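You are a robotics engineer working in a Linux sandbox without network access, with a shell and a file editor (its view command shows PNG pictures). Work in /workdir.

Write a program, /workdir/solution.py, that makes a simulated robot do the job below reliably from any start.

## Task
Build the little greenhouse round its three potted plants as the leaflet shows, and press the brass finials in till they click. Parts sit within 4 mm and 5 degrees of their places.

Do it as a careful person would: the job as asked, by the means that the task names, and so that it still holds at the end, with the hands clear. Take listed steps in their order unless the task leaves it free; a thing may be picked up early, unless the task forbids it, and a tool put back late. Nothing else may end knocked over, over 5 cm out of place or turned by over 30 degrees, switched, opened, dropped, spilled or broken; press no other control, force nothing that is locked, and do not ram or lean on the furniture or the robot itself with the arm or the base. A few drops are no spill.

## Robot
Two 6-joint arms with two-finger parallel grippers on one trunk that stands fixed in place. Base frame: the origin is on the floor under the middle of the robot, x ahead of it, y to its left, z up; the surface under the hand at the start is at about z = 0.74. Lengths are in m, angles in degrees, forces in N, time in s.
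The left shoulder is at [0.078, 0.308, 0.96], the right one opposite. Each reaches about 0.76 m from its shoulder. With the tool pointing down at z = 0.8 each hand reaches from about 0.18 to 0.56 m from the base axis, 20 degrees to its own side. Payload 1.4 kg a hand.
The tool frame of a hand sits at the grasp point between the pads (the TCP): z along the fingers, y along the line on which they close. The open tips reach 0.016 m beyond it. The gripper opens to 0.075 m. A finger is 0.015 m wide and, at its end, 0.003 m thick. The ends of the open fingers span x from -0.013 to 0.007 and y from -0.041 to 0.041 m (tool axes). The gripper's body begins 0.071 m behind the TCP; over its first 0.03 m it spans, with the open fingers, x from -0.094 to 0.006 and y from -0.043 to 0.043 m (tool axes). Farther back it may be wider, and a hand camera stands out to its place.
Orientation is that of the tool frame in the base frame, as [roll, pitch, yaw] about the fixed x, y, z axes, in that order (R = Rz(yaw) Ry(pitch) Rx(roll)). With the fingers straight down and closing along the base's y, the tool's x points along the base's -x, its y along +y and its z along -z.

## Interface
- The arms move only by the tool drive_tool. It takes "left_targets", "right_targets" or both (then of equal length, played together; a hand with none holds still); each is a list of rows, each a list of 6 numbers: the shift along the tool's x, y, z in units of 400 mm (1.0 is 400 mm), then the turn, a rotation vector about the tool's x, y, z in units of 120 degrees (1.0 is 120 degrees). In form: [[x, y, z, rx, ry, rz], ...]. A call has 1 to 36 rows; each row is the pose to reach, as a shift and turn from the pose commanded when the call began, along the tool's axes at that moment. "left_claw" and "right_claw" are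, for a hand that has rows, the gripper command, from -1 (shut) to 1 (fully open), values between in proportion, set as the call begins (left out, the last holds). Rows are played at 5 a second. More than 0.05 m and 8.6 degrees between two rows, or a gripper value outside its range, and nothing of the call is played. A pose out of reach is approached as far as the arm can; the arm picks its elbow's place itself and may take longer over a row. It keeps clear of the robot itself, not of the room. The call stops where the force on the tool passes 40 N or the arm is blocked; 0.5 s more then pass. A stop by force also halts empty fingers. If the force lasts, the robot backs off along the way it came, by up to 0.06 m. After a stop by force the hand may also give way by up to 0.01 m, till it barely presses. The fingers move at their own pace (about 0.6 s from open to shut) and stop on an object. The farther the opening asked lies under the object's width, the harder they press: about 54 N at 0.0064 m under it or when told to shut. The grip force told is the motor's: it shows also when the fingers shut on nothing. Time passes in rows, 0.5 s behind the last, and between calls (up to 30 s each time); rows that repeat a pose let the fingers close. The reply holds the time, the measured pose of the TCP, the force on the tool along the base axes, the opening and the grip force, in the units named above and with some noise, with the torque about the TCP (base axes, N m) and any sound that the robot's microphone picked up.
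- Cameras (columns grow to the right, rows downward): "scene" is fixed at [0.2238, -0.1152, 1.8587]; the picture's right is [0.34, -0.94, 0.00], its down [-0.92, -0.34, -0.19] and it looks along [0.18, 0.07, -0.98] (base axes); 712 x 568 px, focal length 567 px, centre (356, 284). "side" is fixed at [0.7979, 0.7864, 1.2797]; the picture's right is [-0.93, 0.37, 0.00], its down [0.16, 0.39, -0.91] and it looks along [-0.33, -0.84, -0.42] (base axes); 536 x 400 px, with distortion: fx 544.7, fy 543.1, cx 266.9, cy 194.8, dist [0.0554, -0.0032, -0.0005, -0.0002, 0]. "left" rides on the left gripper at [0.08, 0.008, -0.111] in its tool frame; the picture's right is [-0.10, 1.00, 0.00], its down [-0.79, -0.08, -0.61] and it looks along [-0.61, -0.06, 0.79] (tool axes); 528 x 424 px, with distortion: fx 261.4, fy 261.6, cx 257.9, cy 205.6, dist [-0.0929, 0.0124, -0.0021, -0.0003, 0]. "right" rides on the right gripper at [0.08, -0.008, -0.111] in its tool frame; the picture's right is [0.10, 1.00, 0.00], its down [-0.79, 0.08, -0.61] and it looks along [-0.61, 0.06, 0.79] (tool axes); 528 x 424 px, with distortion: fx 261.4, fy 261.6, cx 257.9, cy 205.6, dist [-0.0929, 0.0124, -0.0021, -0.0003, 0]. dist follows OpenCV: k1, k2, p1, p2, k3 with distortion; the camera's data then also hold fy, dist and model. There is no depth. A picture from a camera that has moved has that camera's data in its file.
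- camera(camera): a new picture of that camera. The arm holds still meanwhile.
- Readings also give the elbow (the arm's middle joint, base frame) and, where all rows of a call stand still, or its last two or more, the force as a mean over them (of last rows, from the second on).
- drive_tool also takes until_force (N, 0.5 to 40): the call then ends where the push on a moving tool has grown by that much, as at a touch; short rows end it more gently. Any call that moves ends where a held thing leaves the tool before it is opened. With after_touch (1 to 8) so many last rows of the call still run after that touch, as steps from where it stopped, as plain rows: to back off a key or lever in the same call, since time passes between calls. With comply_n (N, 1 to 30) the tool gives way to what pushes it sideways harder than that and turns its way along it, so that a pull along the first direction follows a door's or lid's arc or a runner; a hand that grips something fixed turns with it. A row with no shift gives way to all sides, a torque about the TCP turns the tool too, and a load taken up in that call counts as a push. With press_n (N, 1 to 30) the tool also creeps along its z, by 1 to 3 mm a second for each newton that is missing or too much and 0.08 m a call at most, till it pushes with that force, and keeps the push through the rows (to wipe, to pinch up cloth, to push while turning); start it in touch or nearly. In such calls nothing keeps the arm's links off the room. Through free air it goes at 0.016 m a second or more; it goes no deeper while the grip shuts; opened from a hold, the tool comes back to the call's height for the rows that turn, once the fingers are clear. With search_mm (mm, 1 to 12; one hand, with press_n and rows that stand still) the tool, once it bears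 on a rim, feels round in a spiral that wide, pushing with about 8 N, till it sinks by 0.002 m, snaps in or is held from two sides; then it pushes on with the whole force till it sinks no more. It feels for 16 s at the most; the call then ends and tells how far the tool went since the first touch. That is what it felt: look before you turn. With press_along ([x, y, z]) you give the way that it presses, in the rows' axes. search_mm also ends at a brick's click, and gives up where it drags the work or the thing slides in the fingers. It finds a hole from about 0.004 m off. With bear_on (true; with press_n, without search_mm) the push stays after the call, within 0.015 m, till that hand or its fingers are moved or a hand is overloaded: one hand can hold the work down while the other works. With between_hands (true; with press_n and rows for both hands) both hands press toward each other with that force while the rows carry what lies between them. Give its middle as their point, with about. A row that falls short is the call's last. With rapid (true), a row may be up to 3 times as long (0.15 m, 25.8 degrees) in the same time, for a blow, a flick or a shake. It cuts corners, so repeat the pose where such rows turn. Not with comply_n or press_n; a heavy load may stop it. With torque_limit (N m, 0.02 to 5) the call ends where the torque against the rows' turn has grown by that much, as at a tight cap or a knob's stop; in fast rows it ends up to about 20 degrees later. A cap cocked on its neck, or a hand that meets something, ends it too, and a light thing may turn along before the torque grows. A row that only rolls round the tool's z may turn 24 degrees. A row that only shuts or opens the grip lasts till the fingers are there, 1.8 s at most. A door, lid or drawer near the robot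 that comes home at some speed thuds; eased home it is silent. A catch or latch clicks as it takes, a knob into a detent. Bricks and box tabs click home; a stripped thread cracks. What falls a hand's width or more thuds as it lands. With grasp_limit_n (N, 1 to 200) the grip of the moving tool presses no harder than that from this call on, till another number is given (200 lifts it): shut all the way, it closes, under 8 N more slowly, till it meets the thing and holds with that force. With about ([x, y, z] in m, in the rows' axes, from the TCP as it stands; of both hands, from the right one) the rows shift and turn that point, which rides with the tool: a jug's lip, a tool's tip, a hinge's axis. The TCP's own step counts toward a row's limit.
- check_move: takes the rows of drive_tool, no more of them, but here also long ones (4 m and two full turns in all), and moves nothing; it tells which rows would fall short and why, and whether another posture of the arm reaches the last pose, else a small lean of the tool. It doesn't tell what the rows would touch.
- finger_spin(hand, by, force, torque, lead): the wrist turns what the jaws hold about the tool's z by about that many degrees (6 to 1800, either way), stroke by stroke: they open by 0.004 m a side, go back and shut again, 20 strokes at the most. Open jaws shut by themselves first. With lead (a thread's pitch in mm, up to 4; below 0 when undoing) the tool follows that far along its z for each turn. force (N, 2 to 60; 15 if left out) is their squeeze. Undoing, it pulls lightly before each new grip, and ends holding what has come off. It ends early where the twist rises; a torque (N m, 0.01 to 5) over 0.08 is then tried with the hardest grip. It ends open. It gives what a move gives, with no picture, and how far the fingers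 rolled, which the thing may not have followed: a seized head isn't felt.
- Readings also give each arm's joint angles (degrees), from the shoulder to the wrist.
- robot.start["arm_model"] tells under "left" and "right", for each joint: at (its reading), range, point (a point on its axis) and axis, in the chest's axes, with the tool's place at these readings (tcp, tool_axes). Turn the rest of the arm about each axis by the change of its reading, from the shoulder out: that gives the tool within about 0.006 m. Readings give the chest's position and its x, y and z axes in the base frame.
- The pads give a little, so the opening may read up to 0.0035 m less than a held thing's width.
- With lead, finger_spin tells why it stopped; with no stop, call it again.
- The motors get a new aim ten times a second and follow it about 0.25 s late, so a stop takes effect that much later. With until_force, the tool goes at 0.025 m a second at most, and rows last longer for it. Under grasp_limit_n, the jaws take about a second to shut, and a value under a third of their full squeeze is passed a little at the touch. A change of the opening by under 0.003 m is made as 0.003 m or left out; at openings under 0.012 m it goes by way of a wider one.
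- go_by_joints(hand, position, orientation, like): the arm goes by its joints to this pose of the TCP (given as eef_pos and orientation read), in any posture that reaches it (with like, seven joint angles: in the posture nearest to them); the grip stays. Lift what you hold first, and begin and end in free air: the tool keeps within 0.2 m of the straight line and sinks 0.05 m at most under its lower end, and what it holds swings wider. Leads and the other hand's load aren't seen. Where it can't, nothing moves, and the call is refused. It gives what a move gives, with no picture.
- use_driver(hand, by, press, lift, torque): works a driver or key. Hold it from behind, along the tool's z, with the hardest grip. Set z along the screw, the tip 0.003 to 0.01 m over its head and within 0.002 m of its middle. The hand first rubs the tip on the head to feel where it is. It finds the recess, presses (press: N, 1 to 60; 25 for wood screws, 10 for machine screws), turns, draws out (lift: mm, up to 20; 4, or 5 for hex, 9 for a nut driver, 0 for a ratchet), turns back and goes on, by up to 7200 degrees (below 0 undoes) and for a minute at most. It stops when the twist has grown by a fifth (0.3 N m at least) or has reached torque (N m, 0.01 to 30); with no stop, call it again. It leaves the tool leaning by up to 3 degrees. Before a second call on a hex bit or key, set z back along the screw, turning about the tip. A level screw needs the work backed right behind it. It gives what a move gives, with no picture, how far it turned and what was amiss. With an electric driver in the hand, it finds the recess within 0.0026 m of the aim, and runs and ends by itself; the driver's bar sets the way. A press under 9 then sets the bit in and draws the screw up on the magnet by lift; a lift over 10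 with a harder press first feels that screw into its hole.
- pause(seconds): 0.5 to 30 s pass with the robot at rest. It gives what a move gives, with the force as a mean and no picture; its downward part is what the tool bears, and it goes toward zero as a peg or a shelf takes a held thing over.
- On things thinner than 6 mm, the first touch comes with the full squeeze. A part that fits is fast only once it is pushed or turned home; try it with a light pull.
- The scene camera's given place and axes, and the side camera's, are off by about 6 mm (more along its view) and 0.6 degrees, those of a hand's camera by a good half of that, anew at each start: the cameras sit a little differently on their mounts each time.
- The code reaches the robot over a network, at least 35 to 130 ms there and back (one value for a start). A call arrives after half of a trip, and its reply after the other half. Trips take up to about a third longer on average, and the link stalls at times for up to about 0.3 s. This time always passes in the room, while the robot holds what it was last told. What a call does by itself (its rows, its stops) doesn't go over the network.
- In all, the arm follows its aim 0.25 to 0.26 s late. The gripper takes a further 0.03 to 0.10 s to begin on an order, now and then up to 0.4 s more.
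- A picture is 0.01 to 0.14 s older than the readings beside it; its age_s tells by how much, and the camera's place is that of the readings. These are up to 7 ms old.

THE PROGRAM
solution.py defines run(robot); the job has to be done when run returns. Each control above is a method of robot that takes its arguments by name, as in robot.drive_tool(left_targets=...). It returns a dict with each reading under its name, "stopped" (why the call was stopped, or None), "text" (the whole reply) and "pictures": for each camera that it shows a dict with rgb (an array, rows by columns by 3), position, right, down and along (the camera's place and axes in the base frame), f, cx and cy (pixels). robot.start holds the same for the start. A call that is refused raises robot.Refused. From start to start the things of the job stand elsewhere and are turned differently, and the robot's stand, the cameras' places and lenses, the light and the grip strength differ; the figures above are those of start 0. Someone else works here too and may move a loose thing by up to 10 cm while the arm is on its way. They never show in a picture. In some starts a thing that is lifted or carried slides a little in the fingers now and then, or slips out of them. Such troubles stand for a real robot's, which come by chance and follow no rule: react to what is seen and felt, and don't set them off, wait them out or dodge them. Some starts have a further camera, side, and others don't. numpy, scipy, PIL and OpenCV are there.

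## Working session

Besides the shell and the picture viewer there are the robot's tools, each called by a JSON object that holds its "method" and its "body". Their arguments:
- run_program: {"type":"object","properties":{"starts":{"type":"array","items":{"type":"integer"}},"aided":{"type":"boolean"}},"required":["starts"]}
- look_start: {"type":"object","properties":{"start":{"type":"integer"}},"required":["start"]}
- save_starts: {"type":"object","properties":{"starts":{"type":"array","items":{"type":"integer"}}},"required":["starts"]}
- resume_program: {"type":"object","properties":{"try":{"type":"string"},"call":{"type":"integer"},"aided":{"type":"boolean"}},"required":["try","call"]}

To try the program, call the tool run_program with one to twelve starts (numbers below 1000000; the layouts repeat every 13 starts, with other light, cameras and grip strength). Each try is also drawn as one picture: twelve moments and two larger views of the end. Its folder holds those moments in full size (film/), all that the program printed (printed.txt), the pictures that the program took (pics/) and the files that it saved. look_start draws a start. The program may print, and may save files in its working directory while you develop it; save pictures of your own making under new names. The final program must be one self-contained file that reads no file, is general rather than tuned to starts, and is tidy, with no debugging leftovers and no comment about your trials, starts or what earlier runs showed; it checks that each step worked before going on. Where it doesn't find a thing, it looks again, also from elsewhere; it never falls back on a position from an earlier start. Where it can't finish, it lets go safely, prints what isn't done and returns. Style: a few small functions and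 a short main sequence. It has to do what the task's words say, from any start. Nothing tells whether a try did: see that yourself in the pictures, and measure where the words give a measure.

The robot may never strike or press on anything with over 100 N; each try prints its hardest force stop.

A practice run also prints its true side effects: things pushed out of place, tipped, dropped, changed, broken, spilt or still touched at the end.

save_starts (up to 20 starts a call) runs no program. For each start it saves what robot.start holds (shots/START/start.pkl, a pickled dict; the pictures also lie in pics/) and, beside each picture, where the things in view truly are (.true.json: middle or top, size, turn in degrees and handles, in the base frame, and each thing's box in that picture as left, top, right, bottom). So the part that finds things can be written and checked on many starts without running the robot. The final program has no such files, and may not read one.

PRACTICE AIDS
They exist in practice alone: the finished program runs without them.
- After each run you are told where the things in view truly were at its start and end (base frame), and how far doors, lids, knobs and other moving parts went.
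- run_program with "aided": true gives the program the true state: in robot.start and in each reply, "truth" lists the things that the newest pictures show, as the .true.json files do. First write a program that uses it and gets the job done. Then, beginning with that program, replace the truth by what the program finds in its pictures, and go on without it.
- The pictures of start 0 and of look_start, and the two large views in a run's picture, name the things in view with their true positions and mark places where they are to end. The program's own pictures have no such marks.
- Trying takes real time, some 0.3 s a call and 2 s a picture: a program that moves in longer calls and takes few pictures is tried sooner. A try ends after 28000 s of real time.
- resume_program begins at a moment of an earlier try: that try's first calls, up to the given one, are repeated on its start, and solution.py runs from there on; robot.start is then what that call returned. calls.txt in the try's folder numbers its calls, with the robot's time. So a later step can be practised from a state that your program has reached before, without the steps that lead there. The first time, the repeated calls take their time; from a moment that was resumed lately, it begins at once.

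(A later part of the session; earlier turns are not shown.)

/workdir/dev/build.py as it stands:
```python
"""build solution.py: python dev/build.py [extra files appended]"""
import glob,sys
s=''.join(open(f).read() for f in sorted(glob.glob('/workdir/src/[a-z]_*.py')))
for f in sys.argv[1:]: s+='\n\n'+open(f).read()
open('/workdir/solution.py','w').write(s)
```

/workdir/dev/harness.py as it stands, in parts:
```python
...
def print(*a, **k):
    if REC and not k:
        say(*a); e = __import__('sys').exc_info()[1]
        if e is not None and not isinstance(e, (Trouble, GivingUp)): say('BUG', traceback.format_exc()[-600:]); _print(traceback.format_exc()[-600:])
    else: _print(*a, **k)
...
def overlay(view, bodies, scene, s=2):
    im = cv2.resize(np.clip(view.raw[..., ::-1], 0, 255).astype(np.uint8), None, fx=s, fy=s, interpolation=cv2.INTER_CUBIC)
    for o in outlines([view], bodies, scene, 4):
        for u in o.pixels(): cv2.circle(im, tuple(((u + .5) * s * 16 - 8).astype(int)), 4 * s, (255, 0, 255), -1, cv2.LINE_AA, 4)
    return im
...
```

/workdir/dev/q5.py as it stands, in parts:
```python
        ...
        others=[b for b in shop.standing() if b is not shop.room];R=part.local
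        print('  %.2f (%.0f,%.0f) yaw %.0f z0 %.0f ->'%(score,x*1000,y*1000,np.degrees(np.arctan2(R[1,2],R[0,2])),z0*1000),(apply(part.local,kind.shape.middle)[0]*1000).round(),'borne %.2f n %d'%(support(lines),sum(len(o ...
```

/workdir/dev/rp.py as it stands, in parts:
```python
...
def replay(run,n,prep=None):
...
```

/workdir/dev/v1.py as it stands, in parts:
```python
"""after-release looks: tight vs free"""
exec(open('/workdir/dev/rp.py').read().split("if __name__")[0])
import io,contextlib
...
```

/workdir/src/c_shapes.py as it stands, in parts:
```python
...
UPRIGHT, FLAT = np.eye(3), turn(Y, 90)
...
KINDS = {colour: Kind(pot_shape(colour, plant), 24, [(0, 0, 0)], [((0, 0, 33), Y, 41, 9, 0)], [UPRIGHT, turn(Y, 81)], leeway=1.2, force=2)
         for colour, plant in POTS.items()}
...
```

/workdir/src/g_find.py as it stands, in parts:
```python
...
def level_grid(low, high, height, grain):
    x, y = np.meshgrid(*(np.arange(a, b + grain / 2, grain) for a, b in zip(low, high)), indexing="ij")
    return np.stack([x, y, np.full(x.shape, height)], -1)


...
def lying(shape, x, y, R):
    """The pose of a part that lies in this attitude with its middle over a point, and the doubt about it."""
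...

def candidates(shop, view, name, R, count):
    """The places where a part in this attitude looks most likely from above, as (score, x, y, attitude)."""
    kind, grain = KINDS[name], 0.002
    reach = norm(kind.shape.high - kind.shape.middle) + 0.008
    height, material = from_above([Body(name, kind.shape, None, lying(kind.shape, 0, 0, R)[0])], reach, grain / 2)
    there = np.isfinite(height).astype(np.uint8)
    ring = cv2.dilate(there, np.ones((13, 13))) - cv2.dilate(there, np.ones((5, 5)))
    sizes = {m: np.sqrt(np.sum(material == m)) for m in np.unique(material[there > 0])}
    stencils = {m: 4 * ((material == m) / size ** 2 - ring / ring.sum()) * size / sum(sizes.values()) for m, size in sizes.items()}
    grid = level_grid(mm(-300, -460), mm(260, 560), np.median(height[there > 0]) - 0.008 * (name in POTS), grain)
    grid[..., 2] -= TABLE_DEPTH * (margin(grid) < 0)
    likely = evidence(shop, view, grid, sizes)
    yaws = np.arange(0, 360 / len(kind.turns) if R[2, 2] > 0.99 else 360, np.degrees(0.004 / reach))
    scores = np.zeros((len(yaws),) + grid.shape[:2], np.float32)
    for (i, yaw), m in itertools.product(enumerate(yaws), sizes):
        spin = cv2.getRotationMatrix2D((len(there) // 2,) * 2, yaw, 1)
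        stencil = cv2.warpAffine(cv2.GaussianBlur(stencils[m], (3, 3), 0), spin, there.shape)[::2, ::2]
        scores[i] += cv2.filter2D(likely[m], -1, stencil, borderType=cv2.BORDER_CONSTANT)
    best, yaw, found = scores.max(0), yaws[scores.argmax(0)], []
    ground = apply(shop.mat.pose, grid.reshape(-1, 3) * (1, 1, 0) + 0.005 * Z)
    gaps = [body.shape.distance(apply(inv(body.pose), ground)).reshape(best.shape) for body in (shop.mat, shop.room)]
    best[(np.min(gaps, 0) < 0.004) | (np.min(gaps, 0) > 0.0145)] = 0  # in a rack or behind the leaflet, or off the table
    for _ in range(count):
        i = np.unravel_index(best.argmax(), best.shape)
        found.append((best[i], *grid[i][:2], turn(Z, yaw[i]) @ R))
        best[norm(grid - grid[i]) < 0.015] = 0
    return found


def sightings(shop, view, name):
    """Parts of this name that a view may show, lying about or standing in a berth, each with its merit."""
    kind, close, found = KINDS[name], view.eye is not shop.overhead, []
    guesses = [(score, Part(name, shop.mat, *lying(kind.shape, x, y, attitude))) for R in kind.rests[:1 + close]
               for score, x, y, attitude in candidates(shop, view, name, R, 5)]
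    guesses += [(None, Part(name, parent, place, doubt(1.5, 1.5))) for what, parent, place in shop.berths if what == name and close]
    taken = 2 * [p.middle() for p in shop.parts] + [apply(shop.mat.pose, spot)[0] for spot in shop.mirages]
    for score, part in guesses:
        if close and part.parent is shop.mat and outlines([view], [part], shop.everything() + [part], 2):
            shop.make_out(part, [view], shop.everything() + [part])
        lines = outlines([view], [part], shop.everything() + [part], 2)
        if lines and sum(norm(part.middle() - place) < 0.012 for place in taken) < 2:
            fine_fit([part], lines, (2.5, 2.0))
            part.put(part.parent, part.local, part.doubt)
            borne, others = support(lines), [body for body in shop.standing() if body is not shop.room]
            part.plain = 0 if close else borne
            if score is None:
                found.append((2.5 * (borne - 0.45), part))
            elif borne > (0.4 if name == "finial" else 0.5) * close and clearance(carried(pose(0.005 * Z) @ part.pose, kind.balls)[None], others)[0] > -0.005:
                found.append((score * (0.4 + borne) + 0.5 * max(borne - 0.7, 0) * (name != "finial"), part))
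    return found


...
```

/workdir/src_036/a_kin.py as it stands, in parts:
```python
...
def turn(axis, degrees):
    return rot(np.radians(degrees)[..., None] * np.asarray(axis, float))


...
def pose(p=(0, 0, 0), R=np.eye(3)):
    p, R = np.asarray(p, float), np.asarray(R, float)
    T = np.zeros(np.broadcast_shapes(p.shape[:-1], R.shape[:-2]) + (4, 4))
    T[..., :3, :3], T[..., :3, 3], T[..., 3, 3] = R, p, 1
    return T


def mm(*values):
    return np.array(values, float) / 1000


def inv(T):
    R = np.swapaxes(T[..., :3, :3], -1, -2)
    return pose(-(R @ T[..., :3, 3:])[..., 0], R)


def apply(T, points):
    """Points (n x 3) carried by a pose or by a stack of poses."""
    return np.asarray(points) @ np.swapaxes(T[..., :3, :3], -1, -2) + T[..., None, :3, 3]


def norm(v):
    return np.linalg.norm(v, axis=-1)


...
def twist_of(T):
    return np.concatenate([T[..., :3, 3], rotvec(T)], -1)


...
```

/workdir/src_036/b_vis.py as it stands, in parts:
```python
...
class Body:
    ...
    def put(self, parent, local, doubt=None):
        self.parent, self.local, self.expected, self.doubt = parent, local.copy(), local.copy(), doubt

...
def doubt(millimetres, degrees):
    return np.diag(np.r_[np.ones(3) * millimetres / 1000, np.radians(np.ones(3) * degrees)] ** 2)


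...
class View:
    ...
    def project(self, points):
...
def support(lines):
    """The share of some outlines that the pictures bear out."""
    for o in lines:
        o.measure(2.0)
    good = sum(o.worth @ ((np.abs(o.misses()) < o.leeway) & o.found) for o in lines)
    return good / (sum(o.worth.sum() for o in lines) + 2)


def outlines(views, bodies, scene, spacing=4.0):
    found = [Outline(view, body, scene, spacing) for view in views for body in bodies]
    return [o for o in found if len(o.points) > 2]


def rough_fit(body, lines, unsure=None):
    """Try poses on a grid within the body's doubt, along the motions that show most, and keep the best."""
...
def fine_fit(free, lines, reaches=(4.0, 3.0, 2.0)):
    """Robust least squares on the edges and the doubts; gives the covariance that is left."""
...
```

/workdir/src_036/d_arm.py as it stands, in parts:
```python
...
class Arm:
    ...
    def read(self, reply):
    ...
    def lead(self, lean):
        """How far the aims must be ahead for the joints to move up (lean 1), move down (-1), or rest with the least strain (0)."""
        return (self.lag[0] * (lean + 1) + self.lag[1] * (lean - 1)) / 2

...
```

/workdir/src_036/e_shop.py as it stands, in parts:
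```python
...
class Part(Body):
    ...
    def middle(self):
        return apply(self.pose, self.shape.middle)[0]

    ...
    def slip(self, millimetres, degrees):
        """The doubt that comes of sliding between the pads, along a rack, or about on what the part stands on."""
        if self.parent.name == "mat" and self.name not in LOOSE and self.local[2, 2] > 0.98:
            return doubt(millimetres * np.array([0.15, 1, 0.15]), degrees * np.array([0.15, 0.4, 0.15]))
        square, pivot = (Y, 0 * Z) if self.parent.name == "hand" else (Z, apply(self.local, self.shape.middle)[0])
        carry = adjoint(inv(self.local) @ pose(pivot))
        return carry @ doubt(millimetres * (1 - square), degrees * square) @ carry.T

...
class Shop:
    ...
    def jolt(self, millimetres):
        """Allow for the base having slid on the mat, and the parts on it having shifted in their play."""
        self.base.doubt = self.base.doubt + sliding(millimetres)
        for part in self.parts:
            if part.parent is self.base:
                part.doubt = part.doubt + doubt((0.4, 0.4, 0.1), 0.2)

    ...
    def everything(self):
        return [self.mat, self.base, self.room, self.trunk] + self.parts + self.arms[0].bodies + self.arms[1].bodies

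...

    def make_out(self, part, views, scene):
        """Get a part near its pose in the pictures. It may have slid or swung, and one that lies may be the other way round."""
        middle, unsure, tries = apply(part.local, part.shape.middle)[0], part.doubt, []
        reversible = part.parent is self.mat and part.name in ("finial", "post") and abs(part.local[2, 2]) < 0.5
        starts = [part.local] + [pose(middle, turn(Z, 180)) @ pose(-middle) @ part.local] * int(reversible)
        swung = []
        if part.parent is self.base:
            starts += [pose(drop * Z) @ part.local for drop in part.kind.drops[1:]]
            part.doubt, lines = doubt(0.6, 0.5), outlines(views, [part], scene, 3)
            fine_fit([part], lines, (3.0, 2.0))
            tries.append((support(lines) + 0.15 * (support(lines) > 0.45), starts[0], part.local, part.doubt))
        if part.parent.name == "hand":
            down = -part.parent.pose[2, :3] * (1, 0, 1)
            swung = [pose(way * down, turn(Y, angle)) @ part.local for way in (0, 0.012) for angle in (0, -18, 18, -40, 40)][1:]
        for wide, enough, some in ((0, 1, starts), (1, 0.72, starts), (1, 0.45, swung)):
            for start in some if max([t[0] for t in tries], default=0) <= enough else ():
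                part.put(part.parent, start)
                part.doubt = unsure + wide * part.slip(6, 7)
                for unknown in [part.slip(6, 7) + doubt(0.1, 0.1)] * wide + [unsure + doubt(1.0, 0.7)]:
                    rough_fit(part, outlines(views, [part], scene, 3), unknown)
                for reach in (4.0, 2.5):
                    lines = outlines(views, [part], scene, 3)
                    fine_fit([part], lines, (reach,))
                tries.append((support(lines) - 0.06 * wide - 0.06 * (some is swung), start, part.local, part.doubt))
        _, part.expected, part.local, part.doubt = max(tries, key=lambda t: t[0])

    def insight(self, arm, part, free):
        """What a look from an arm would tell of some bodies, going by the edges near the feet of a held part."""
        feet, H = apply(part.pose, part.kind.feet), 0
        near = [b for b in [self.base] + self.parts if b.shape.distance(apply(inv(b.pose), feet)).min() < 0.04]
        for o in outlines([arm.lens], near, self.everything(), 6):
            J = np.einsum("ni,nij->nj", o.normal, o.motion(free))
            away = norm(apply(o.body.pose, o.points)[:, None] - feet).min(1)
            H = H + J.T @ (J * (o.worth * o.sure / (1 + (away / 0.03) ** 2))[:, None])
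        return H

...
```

```bash
cd /workdir; sed -n 1,150p src/b_vis.py
```

```text
# ---------------------------------------------------------------- solid models and fitting them to pictures

COLOURS = dict(white=(205, 205, 196), mat=(94, 128, 107), wood=(178, 140, 92), table=(135, 110, 85), hole=(45, 38, 30),
               frame=(48, 60, 56), brass=(135, 113, 62), grey=(150, 148, 148), finger=(45, 46, 50), blue=(68, 102, 155),
               red=(155, 97, 67), yellow=(188, 172, 78), glass=(1, 1, 1), unknown=(130, 120, 105), paper=(165, 160, 150),
               clutter=(1, 1, 1), aloe=(52, 76, 44), moss=(82, 132, 54), houseleek=(95, 99, 88))
MATERIAL = {name: i for i, name in enumerate(COLOURS)}  # from clutter on, things whose outlines are of no use


def tones(rgb):
    """Colour as log brightness (played down, since shade changes it) and two log colour ratios."""
    r, g, b = np.moveaxis(np.log(np.asarray(rgb, np.float32) + 12), -1, 0)
    return np.stack([0.15 * (r + g + b), r - g, 0.7 * (b - 0.5 * (r + g))], -1)


TONES = tones(list(COLOURS.values()))


class Shape:
    """A union of convex solids, each a (lower outline, upper outline, material) in mm. Glass is felt but not seen."""

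    def __init__(self, solids):
        planes, edges = [], []
        for a, b, material in solids:
            a, b = a / 1000, b / 1000
            a2, b2 = np.roll(a, -1, 0), np.roll(b, -1, 0)
            normals = unit(np.vstack([np.cross(b2 - a, b - a2), np.cross(a, a2).sum(0), np.cross(b, b2).sum(0)]))
            points = np.vstack([a, a[0], b[0]])
            normals *= np.sign(((points - np.vstack([a, b]).mean(0)) * normals).sum(1))[:, None]
            normals = np.vstack([normals] + [n for n in np.r_[np.eye(3), -np.eye(3)] if (normals @ n).max() < 0.97])
            planes.append(np.c_[normals, (normals @ np.vstack([a, b]).T).max(1)])
            edges += [np.stack(pair, 1) for pair in ((a, a2), (b, b2), (a, b)) if material != "glass"]
        self.starts = np.cumsum([0] + [len(p) for p in planes[:-1]])
        self.owner = np.repeat(np.arange(len(planes)), [len(p) for p in planes])
        self.planes, self.edges = np.vstack(planes), np.vstack(edges)
        self.material = np.array([MATERIAL[m] for _, _, m in solids])
        self.corners = np.vstack([np.vstack(solid[:2]) for solid in solids]) / 1000
        self.low, self.high = self.corners.min(0), self.corners.max(0)
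        self.middle = (self.low + self.high) / 2

    def cast(self, origin, rays):
        """Distance to the first solid on each ray, and the plane that is met there."""
        slope = rays @ self.planes[:, :3].T
        t = (self.planes[:, 3] - self.planes[:, :3] @ origin) / np.where(np.abs(slope) < 1e-9, 1e-9, slope)
        entering = np.where(slope <= -1e-9, t, -np.inf)
        enter = np.maximum.reduceat(entering, self.starts, 1)
        leave = np.minimum.reduceat(np.where(slope > -1e-9, t, np.inf), self.starts, 1)
        enter[(enter > leave) | (enter < 0) | (self.material == MATERIAL["glass"])] = np.inf
        first = enter.argmin(1)
        return enter.min(1), np.where(self.owner == first[:, None], entering, -np.inf).argmax(1)

    def distance(self, points):
        """How far points lie outside the shape, at least; negative inside."""
        heights = self.planes[:, :3].astype(np.float32) @ points.T.astype(np.float32) - self.planes[:, 3:].astype(np.float32)
        return np.min([part.max(0) for part in np.split(heights, self.starts[1:])], 0)


def slab(outline, lo, hi, material, axis=2):
    """A convex outline drawn out along an axis."""
    outline = np.asarray(outline, float)
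    return np.insert(outline, axis, lo, 1), np.insert(outline, axis, hi, 1), material


def rectangle(x0, x1, y0, y1):
    return np.array([[x0, y0], [x1, y0], [x1, y1], [x0, y1]], float)


def block(x, y, wx, wy, z0, z1, material):
    return slab(rectangle(x - wx / 2, x + wx / 2, y - wy / 2, y + wy / 2), z0, z1, material)


def circle(x, y, radius, n=16):
    angles = (np.arange(n) + 0.5) * 2 * np.pi / n
    return np.c_[np.cos(angles), np.sin(angles)] * radius * 2 / (1 + np.cos(np.pi / n)) + (x, y)


def turned(profile, material, outline=circle(0, 0, 1)):
    """Stacked cones through a list of (height, radius)."""
    return [(np.insert(outline * r0, 2, z0, 1), np.insert(outline * r1, 2, z1, 1), material)
            for (z0, r0), (z1, r1) in zip(profile, profile[1:]) if z1 > z0]


class Body:
    """Something with a pose in its parent's frame, and a doubt (covariance of shift and turn) about that pose."""

    def __init__(self, name, shape=None, parent=None, local=None):
        self.name, self.shape = name, shape
        self.put(parent, np.eye(4) if local is None else local)

    def put(self, parent, local, doubt=None):
        self.parent, self.local, self.expected, self.doubt = parent, local.copy(), local.copy(), doubt

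    @property
    def pose(self):
        return self.local if self.parent is None else self.parent.pose @ self.local

    def hangs_on(self, other):
        return self is other or (self.parent is not None and self.parent.hangs_on(other))


def doubt(millimetres, degrees):
    return np.diag(np.r_[np.ones(3) * millimetres / 1000, np.radians(np.ones(3) * degrees)] ** 2)


def cast(bodies, origin, rays):
    """Distance, material and surface normal of what each ray meets first."""
    depth = np.full(len(rays), np.inf)
    material = np.full(len(rays), MATERIAL["unknown"])
    normal = np.zeros((len(rays), 3))
    for body in bodies:
        T, shape = body.pose, body.shape
        o, d = (origin - T[:3, 3]) @ T[:3, :3], rays @ T[:3, :3] + 1e-12
        t0, t1 = (shape.low - o) / d, (shape.high - o) / d
        near = np.flatnonzero(np.maximum(np.minimum(t0, t1).max(1), 0) <= np.minimum(np.maximum(t0, t1).min(1), depth))
        if len(near):
            t, plane = shape.cast(o, d[near])
            hit = t < depth[near]
            near, plane = near[hit], plane[hit]
            depth[near], material[near] = t[hit], shape.material[shape.owner[plane]]
            normal[near] = shape.planes[plane, :3] @ T[:3, :3].T
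    return depth, material, normal


def sample(image, uv):
    flat = uv.reshape(len(uv), -1, 2).astype(np.float32)
    return cv2.remap(image, flat, None, cv2.INTER_LINEAR, borderMode=cv2.BORDER_REPLICATE).reshape(*uv.shape[:-1], -1)


class View:
    """A picture, its lens, and the body that stands for its camera."""

    def __init__(self, picture, eye):
        self.eye, self.lost = eye, False
        self.rgb = cv2.GaussianBlur(picture["rgb"].astype(np.float32), (0, 0), 0.6)
        self.tones = tones(self.rgb)
        self.focal = np.array([picture["f"], picture.get("fy", picture["f"])])
        self.centre = np.array([picture["cx"], picture["cy"]]) - 0.5
        self.dist = np.array(picture.get("dist", np.zeros(5)), float)
        self.size = np.array(self.rgb.shape[1::-1])

    def project(self, points):
        T = self.eye.pose
        c = (points - T[:3, 3]) @ T[:3, :3]
        x, y = np.moveaxis(c[..., :2] / np.maximum(c[..., 2:], 1e-4), -1, 0)
        k1, k2, p1, p2, _ = self.dist
        r2 = np.minimum(x * x + y * y, 3)
        radial = 1 + r2 * (k1 + k2 * r2)
        x, y = np.clip(x, -3, 3), np.clip(y, -3, 3)
```

```bash
cd /workdir; python - <<'E'
s=open('src/e_shop.py').read()
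old=s[s.index("        starts = [part.local] + [pose(middle, turn(Z, 180))"):s.index("        if part.parent is self.base:\n            starts +=")]
new="""        starts = [part.local] + [pose(middle, turn(Z, 180)) @ pose(-middle) @ part.local] * int(reversible)
        swung = [pose(middle, turn(Z, yaw)) @ pose(-middle) @ part.local for yaw in (-20, 20, 160, 200) if reversible]
"""
s=s.replace(old,new)
s=s.replace("(1, 0.45, swung))","(1, 0.45 + 0.15 * reversible, swung))")
open('src/e_shop.py','w').write(s)
E
python dev/build.py dev/harness.py; python dev/z.py 036_start51 281 289 304 306
```

```text
281 finial 0.43 [(np.float64(0.37), 37)] [ -0.    0.2  27.7 175.4  -0.    0.1] 1.0s
289 finial 0.44 [(np.float64(0.48), 30)] [-0.1  7.7 -7.7 23.2 -0.1  0. ] 0.7s
304 finial 0.47 [(np.float64(0.47), 40)] [0.  0.2 2.  2.2 0.  0. ] 1.2s
306 finial 0.55 [(np.float64(0.54), 49)] [ 0.   0.1  0.2  0.  -0.   0. ] 1.0s
```

View /tmp/a.jpg

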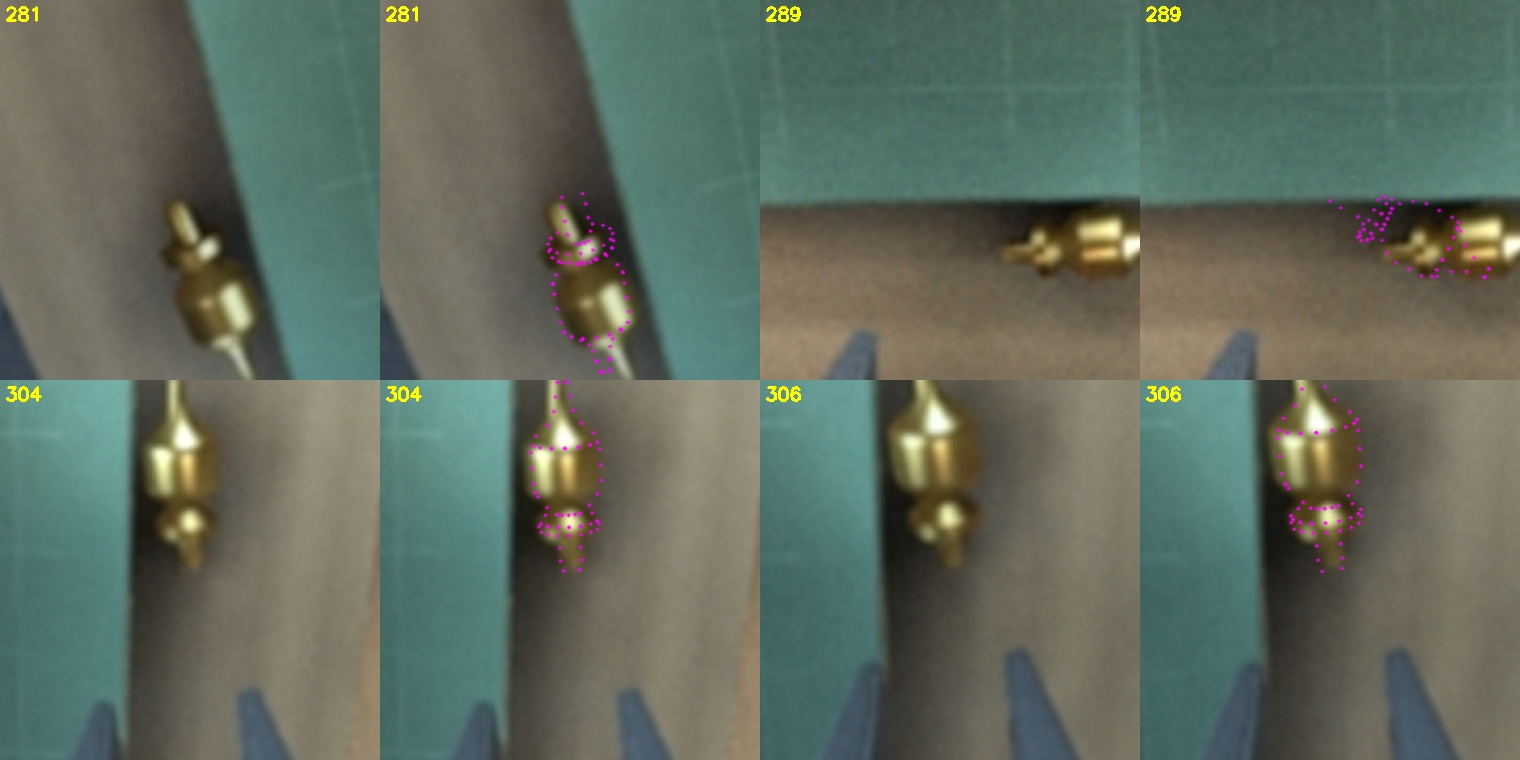

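```bash
cd /workdir; cp src_036/e_shop.py src/e_shop.py; python dev/build.py dev/harness.py; cat dev/rp.py | head -30; for r in runs/03[3-6]*; do grep -a "look.*finial" $r/log.txt | awk -v r=${r#runs/} '{gsub(/[][]/,"",$1); for(i=1;i<=NF;i++) if($i=="finial") printf "%s:%s ", $1, $(i+1)} END{print " <- " r}'; done | cut -c1-400
```

```text
"""replay looks: rp.py RUNDIR N..."""
exec(open('/workdir/dev/off.py').read()); exec(open('/workdir/dev/harness.py').read())
def replay(run,n,prep=None):
    blob,hands,w,pics=pickle.load(open(f'{run}/look{n:04d}.pkl','rb'))
    shop=Shop(Fake(1));restore(shop,blob);views=[]
    def view(arm):
        p=dict(pics[hands.index(arm.hand)]);p['rgb']=cv2.imdecode(p['rgb'],1);v=View(p,arm.eye);v.raw=p['rgb'];views.append(v);return v
    shop.view=view;part=shop.parts[w] if w is not None else None
    if prep: prep(shop,part)
    P=part.local if part else None;t=time.time()
    shop.look([shop.arms[HANDS.index(h)] for h in hands],part);t=time.time()-t
    if part: print(n,part.name,f'{part.shown:.2f}',[(round(support(L),2),int(sum(o.worth.sum() for o in L))) for L in [outlines([v],[part],shop.everything(),2.4) for v in views]],twist_of(inv(P)@part.local)*U,f'{t:.1f}s')
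    return shop,views,part
if __name__=='__main__':
    run=glob.glob('/workdir/runs/'+sys.argv[1]+'*')[0];ims=[]
    for n in map(int,sys.argv[2:]):
        shop,views,part=replay(run,n)
        ims.append(np.hstack([overlay(v,[shop.mat,shop.base]+shop.parts,shop.everything())[:600] for v in views]))
    w=max(i.shape[1] for i in ims);cv2.imwrite('/tmp/a.jpg',np.vstack([np.pad(i,((0,0),(0,w-i.shape[1]),(0,0))) for i in ims[:2]]))
 <- 033_start0
 <- 033_start3
 <- 033_start51
 <- 033_start7
 <- 034_start0
 <- 034_start3
 <- 034_start51
 <- 034_start7
 <- 035_start0
 <- 035_start1
 <- 035_start11
 <- 035_start9
169:0.76 175:0.74 177:0.73 179:0.76 187:0.76  <- 036_start18
206:0.56 208:0.65 210:0.60 218:0.77 232:0.77 238:0.69 240:0.68 242:0.69 248:0.77  <- 036_start28
281:0.43 289:0.27 290:0.33 304:0.47 306:0.55 308:0.50 314:0.87  <- 036_start51
166:0.45 168:0.49 170:0.56 172:0.56 201:0.67 203:0.69 205:0.71 211:0.88  <- 036_start7
```

```bash
cd /workdir; python - <<'E'
s=open('src/g_find.py').read()
s=s.replace('''def candidates(shop, view, name, R, count):
    """The places where a part in this attitude looks most likely from above, as (score, x, y, attitude)."""
    kind, grain = KINDS[name], 0.002
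''','''def candidates(shop, view, name, R, count, area=mm((-300, -460), (260, 560)), grain=0.002):
    """The places in an area where a part in this attitude looks most likely from above, as (score, x, y, attitude)."""
    kind = KINDS[name]
''')
s=s.replace("grid = level_grid(mm(-300, -460), mm(260, 560), np.median","grid = level_grid(*area, np.median")
s=s.replace("np.degrees(0.004 / reach))","np.degrees(2 * grain / reach))")
s=s.replace("""    ring = cv2.dilate(there, np.ones((13, 13))) - cv2.dilate(there, np.ones((5, 5)))""","""    ring = np.subtract(*(cv2.dilate(there, np.ones((1 + round(width / grain),) * 2)) for width in (0.024, 0.008)))""")
open('src/g_find.py','w').write(s)
E
python dev/build.py dev/harness.py; cat > dev/q15.py <<'E'
exec(open('/workdir/dev/rp.py').read().split("if __name__=='__main__':\n    run=")[0])
tiles=[];S=250
for a in sys.argv[1:]:
    r,n=a.split(':');run=glob.glob('/workdir/runs/'+r+'*')[0]
    shop,views,part=replay(run,int(n));v=views[0];m=apply(part.local,part.shape.middle)[0];shop.parts.remove(part);t=time.time()
    C=candidates(shop,v,'finial',FLAT,2,m[:2]+mm((-45,-45),(45,45)),.001);t=time.time()-t
    sc,x,y,R=C[0];old=part.local;part.put(shop.mat,*lying(part.shape,x,y,R));shop.parts.append(part)
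    print('   cand %.2f/%.2f %.1fs'%(sc,C[1][0],t),(apply(part.local,part.shape.middle)[0]-m)*1000,'yaw %.0f'%np.degrees(np.arccos(np.clip(old[:3,2]@part.local[:3,2],-1,1))),'support %.2f'%support(outlines([v],[part],shop.everything(),2.4)))
    c=v.project(part.middle()[None])[0];h=40
    for k in range(2):
        if k:
            part.doubt=doubt((.3,1,1),(3,.5,.5))
            for reach in (3.,2.): L=outlines([v],[part],shop.everything(),2.4);fine_fit([part],L,(reach,))
            print('      refined %.2f'%support(L),twist_of(inv(part.expected)@part.local)*U)
        o=overlay(v,[part],shop.everything(),4);t=cv2.resize(cv2.getRectSubPix(o,(8*h,8*h),tuple(c*4)),(S,S),interpolation=cv2.INTER_AREA);cv2.putText(t,n,(5,20),0,.6,(0,255,255),2);tiles.append(t)
tiles+=[0*tiles[0]]*(-len(tiles)%6)
cv2.imwrite('/tmp/a.jpg',np.vstack([np.hstack(tiles[i:i+6]) for i in range(0,len(tiles),6)]))
E
python dev/q15.py 036_start51:281 036_start51:289 036_start51:304 036_start28:206 036_start28:232 036_start7:166 036_start7:168 036_start7:201 036_start18:169 | cut -c1-150
```

```text
281 finial 0.43 [(np.float64(0.37), 37)] [ -0.    0.2  27.7 175.4  -0.    0.1] 0.7s
   cand 0.47/0.16 0.1s [1. 2. 0.] yaw 17 support 0.21
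      refined 0.40 [-0.  -0.4  1.   0.2 -0.  -0. ]
289 finial 0.27 [(np.float64(0.16), 37)] [  -0.    0.   34. -180.    0.   -0.] 0.4s
   cand 0.46/0.38 0.1s [ 2. -1.  0.] yaw 168 support 0.23
      refined 0.17 [ 0.   0.2 -0.1 -0.4  0.  -0. ]
304 finial 0.47 [(np.float64(0.47), 40)] [0.  0.2 2.  2.2 0.  0. ] 0.7s
   cand 0.49/0.24 0.1s [ 1.  -1.  -0.2] yaw 1 support 0.33
      refined 0.42 [-0.  -0.4 -0.2  1.1 -0.   0. ]
206 finial 0.56 [(np.float64(0.55), 36)] [-0.   0.9  0.   1.8 -0.  -0. ] 0.6s
   cand 0.56/0.15 0.2s [-1.  -1.  -0.1] yaw 2 support 0.49
      refined 0.53 [-0.  -0.  -0.8 -0.5 -0.  -0. ]
232 finial 0.77 [(np.float64(0.79), 36)] [  0.   -0.8  32.3 178.   -0.   -0.4] 0.6s
   cand 0.51/0.21 0.1s [-1. -2.  0.] yaw 1 support 0.43
      refined 0.63 [-0.   0.1 -0.9 -0.9 -0.   0. ]
166 finial 0.45 [(np.float64(0.47), 40)] [-0.  -0.6 -2.  -3.9  0.  -0. ] 0.9s
   cand 0.45/0.22 0.1s [-2. -3.  0.] yaw 176 support 0.21
      refined 0.27 [-0.   0.2 -0.  -1.  -0.  -0. ]
168 finial 0.49 [(np.float64(0.52), 49)] [-0.  -0.3 -0.2 -1.2  0.1  0. ] 0.9s
   cand 0.46/0.22 0.1s [-2. -3.  0.] yaw 178 support 0.17
      refined 0.33 [-0.   0.5  0.4 -2.2 -0.  -0. ]
201 finial 0.67 [(np.float64(0.67), 36)] [-0.  -0.6 -0.3  5.8 -0.   0. ] 1.2s
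   cand 0.49/0.16 0.1s [-1.  0. -0.] yaw 3 support 0.50
      refined 0.61 [-0.  -0.   0.6  0.2 -0.  -0. ]
169 finial 0.76 [(np.float64(0.77), 38)] [  0.    0.4  31.3 176.4  -0.   -0.2] 0.9s
   cand 0.55/0.22 0.1s [ 0.   1.  -0.1] yaw 1 support 0.59
      refined 0.71 [-0.   0.4 -0.7  0.4 -0.   0. ]
```

View /tmp/a.jpg

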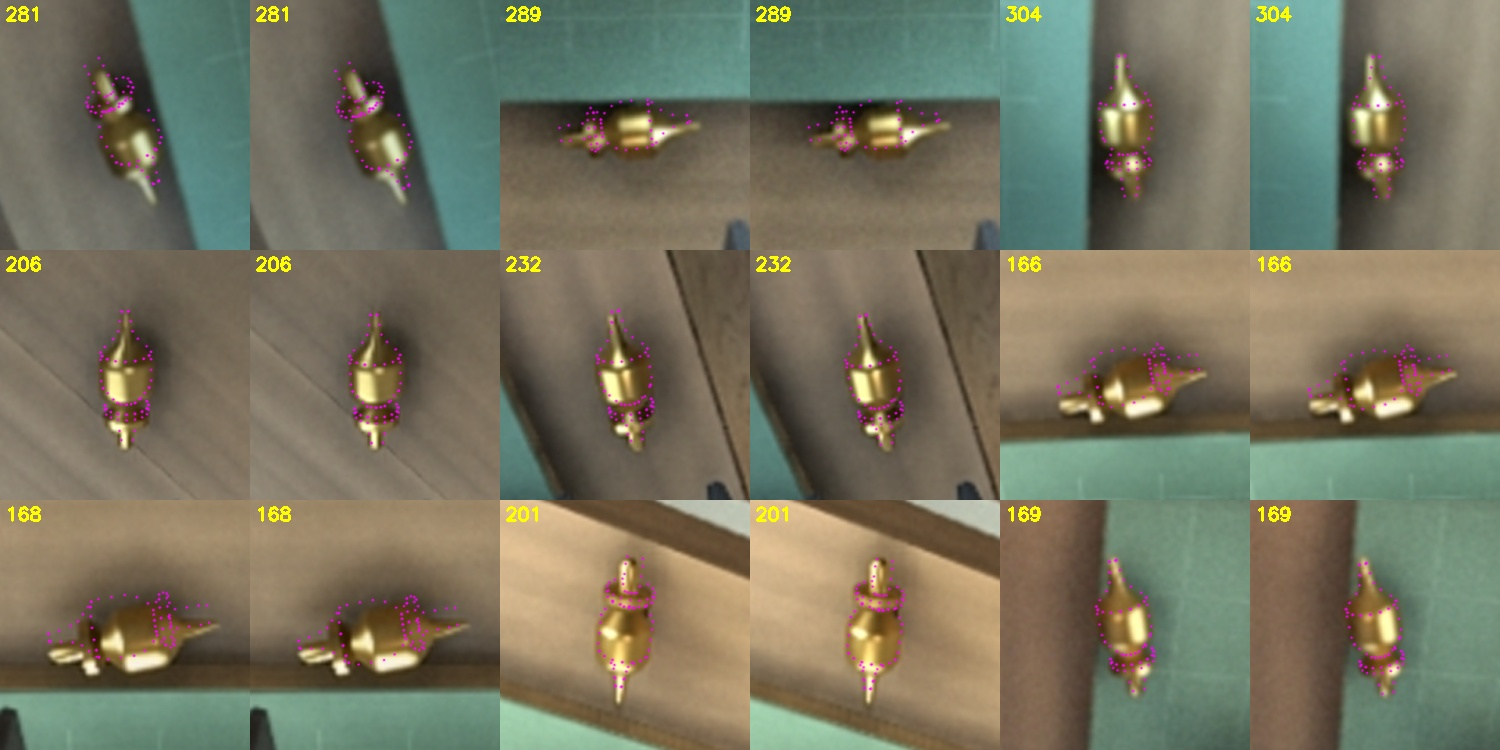

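```bash
cd /workdir; python - <<'E'
s=open('src/e_shop.py').read()
old=s[s.index("    def make_out("):s.index("    def insight(")]
new='''    def make_out(self, part, views, scene):
        """Get a part near its pose in the pictures. It may have slid or swung, and one that lies may be the other way round."""
        middle, unsure, tries = apply(part.local, part.shape.middle)[0], part.doubt, []
        lies = part.parent is self.mat and abs(part.local[2, 2]) < 0.5
        starts = [part.local] + [pose(middle, turn(Z, 180)) @ pose(-middle) @ part.local] * int(lies and part.name == "post")
        stages = [(0, 1, starts), (1, 0.72, starts)]
        if lies and part.name == "finial":
            starts, unsure = by_colour(self, part, views[0])
            stages = [(0, 1, starts)]
        if part.parent is self.base:
            starts += [pose(drop * Z) @ part.local for drop in part.kind.drops[1:]]
            part.doubt, lines = doubt(0.6, 0.5), outlines(views, [part], scene, 3)
            fine_fit([part], lines, (3.0, 2.0))
            tries.append((support(lines) + 0.15 * (support(lines) > 0.45), starts[0], part.local, part.doubt))
        if part.parent.name == "hand":
            down = -part.parent.pose[2, :3] * (1, 0, 1)
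            stages.append((2, 0.45, [pose(way * down, turn(Y, angle)) @ part.local for way in (0, 0.012) for angle in (0, -18, 18, -40, 40)][1:]))
        for stage, enough, some in stages:
            for start in some if max([t[0] for t in tries], default=0) <= enough else ():
                part.put(part.parent, start)
                part.doubt = unsure + bool(stage) * part.slip(6, 7)
                for unknown in [part.slip(6, 7) + doubt(0.1, 0.1)] * bool(stage) + [unsure + doubt(1.0, 0.7)]:
                    rough_fit(part, outlines(views, [part], scene, 3), unknown)
                for reach in (4.0, 2.5):
                    lines = outlines(views, [part], scene, 3)
                    fine_fit([part], lines, (reach,))
                tries.append((support(lines) - 0.06 * stage, start, part.local, part.doubt))
        _, part.expected, part.local, part.doubt = max(tries, key=lambda t: t[0])

'''
s=s.replace(old,new)
open('src/e_shop.py','w').write(s)
s=open('src/g_find.py').read()
s=s.replace('''def sightings(shop, view, name):''','''def by_colour(shop, finial, view):
    """Poses to try for a lying finial, with their doubt. Its edges alone mislead on the brown table, so its colour gives the lead."""
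    known, middle = finial.local, apply(finial.local, finial.shape.middle)[0]
    finial.local = pose(-Z)
    score, x, y, R = candidates(shop, view, "finial", FLAT, 1, middle[:2] + mm((-40, -40), (40, 40)), 0.001)[0]
    finial.local = known
    if score < 0.3:
        return [known], finial.doubt
    (one, unsure), (other, _) = (lying(finial.shape, x, y, turn(Z, yaw) @ R) for yaw in (0, 180))
    return [one, other] + [known] * int(finial.doubt[2, 2] < 0.002 ** 2), unsure / 4


def sightings(shop, view, name):''')
open('src/g_find.py','w').write(s)
E
python dev/build.py dev/harness.py; cat > dev/q15.py <<'E'
exec(open('/workdir/dev/rp.py').read().split("if __name__=='__main__':\n    run=")[0])
tiles=[];S=250
for a in sys.argv[1:]:
    r,n=a.split(':');run=glob.glob('/workdir/runs/'+r+'*')[0]
    shop,views,part=replay(run,int(n));v=views[0];c=v.project(part.middle()[None])[0];h=int(30*v.focal[0]/1000/norm(part.middle()-v.eye.pose[:3,3])*norm(part.shape.high-part.shape.low)/.038)
    o=overlay(v,[part],shop.everything(),4);t=cv2.resize(cv2.getRectSubPix(o,(8*h,8*h),tuple(c*4)),(S,S),interpolation=cv2.INTER_AREA);cv2.putText(t,n,(5,20),0,.6,(0,255,255),2);tiles.append(t)
tiles+=[0*tiles[0]]*(-len(tiles)%6)
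cv2.imwrite('/tmp/a.jpg',np.vstack([np.hstack(tiles[i:i+6]) for i in range(0,len(tiles),6)]))
E
python dev/q15.py 036_start51:{281,289,304,306,308} 036_start28:{206,208,210,232,238,242} 036_start7:{166,168,170,172,201,205} 036_start18:169 | cut -c1-150
```

```text
281 finial 0.48 [(np.float64(0.43), 39)] [ -0.1   4.4  27.2 159.4  -0.   -0. ] 0.6s
289 finial 0.21 [(np.float64(0.3), 37)] [ -0.    5.6  33.4 167.7  -0.    0. ] 0.4s
304 finial 0.46 [(np.float64(0.45), 40)] [ 0.2  0.1  2.7  2.   0.1 -0. ] 0.5s
306 finial 0.56 [(np.float64(0.57), 48)] [ 0.   0.1  0.4  0.  -0.   0. ] 0.6s
308 finial 0.47 [(np.float64(0.47), 55)] [ 0.   0.1 -0.  -0.2 -0.   0. ] 0.6s
206 finial 0.61 [(np.float64(0.56), 37)] [-0.   0.9 -0.2  0.8 -0.  -0. ] 0.5s
208 finial 0.62 [(np.float64(0.61), 39)] [0.1 0.8 0.  0.9 0.1 0. ] 0.5s
210 finial 0.60 [(np.float64(0.62), 42)] [0.1 0.1 0.5 0.4 0.  0. ] 0.5s
232 finial 0.76 [(np.float64(0.74), 36)] [ -0.1  -0.3  31.3 176.7   0.   -0.2] 0.6s
238 finial 0.66 [(np.float64(0.67), 34)] [-0.  -0.2 -0.1 -0.5 -0.  -0. ] 0.6s
242 finial 0.71 [(np.float64(0.71), 45)] [-0.  -0.3  0.3 -1.1 -0.  -0. ] 0.6s
166 finial 0.45 [(np.float64(0.44), 40)] [ -0.1   3.6  28.5 170.5  -0.    0. ] 0.8s
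168 finial 0.54 [(np.float64(0.55), 49)] [-0.  -0.2 -0.8 -1.   0.   0. ] 0.8s
170 finial 0.47 [(np.float64(0.46), 47)] [-0.  -0.6 -0.9 -1.2  0.   0. ] 0.8s
172 finial 0.60 [(np.float64(0.56), 49)] [-0.  -0.   0.4  0.   0.  -0. ] 0.8s
201 finial 0.58 [(np.float64(0.59), 36)] [-0.  -2.3 -0.7 -0.9 -0.   0. ] 0.7s
205 finial 0.70 [(np.float64(0.71), 43)] [-0.  -0.2 -0.  -0.  -0.   0. ] 0.8s
169 finial 0.71 [(np.float64(0.72), 38)] [  0.1   0.7  31.  175.7   0.   -0.1] 0.8s
```

View /tmp/a.jpg

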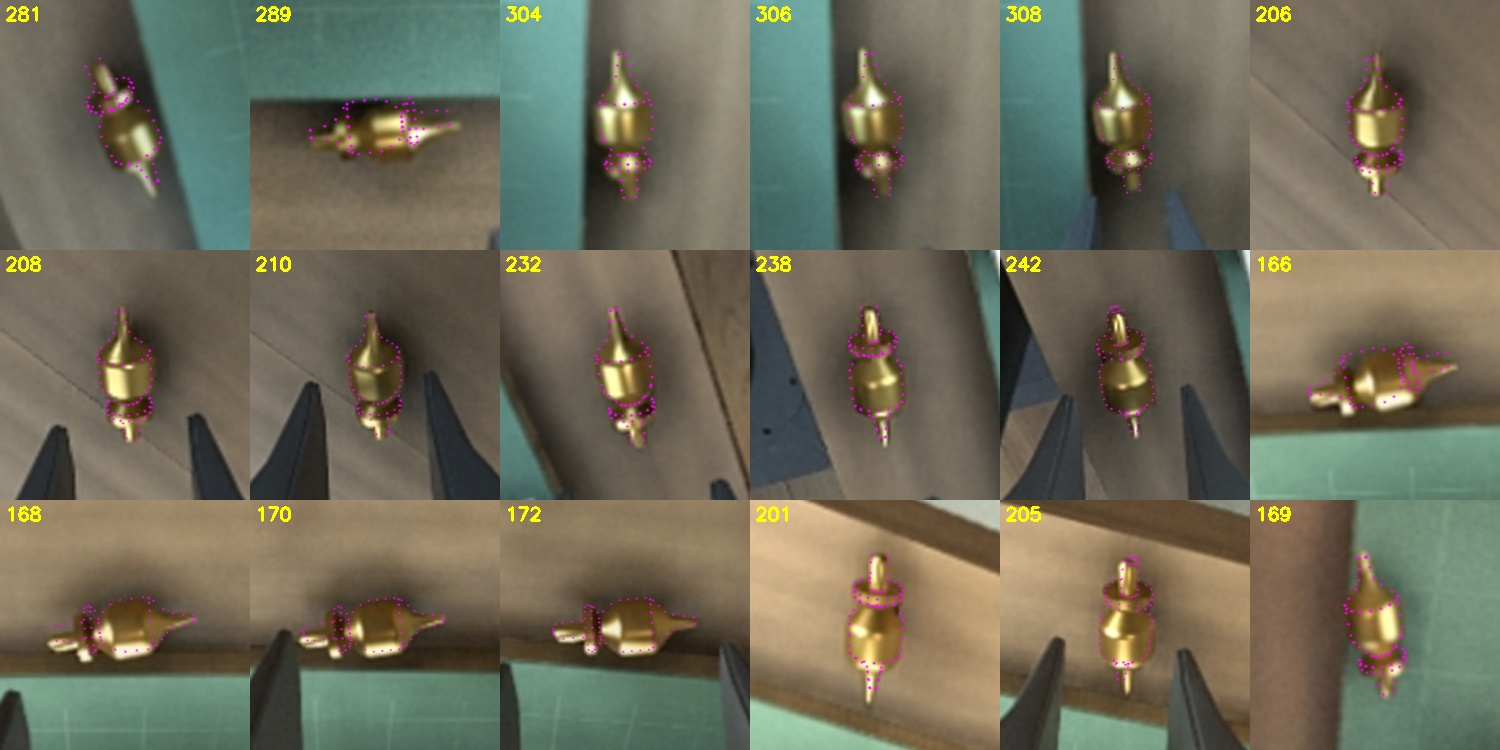

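```bash
cd /workdir; echo '{}' > dev/cfg.json; python dev/build.py dev/harness.py; df -h . | tail -1; du -sh runs
```

```text
/dev/vda        252G  9.9G   72G  13% /
8.3G	runs
```

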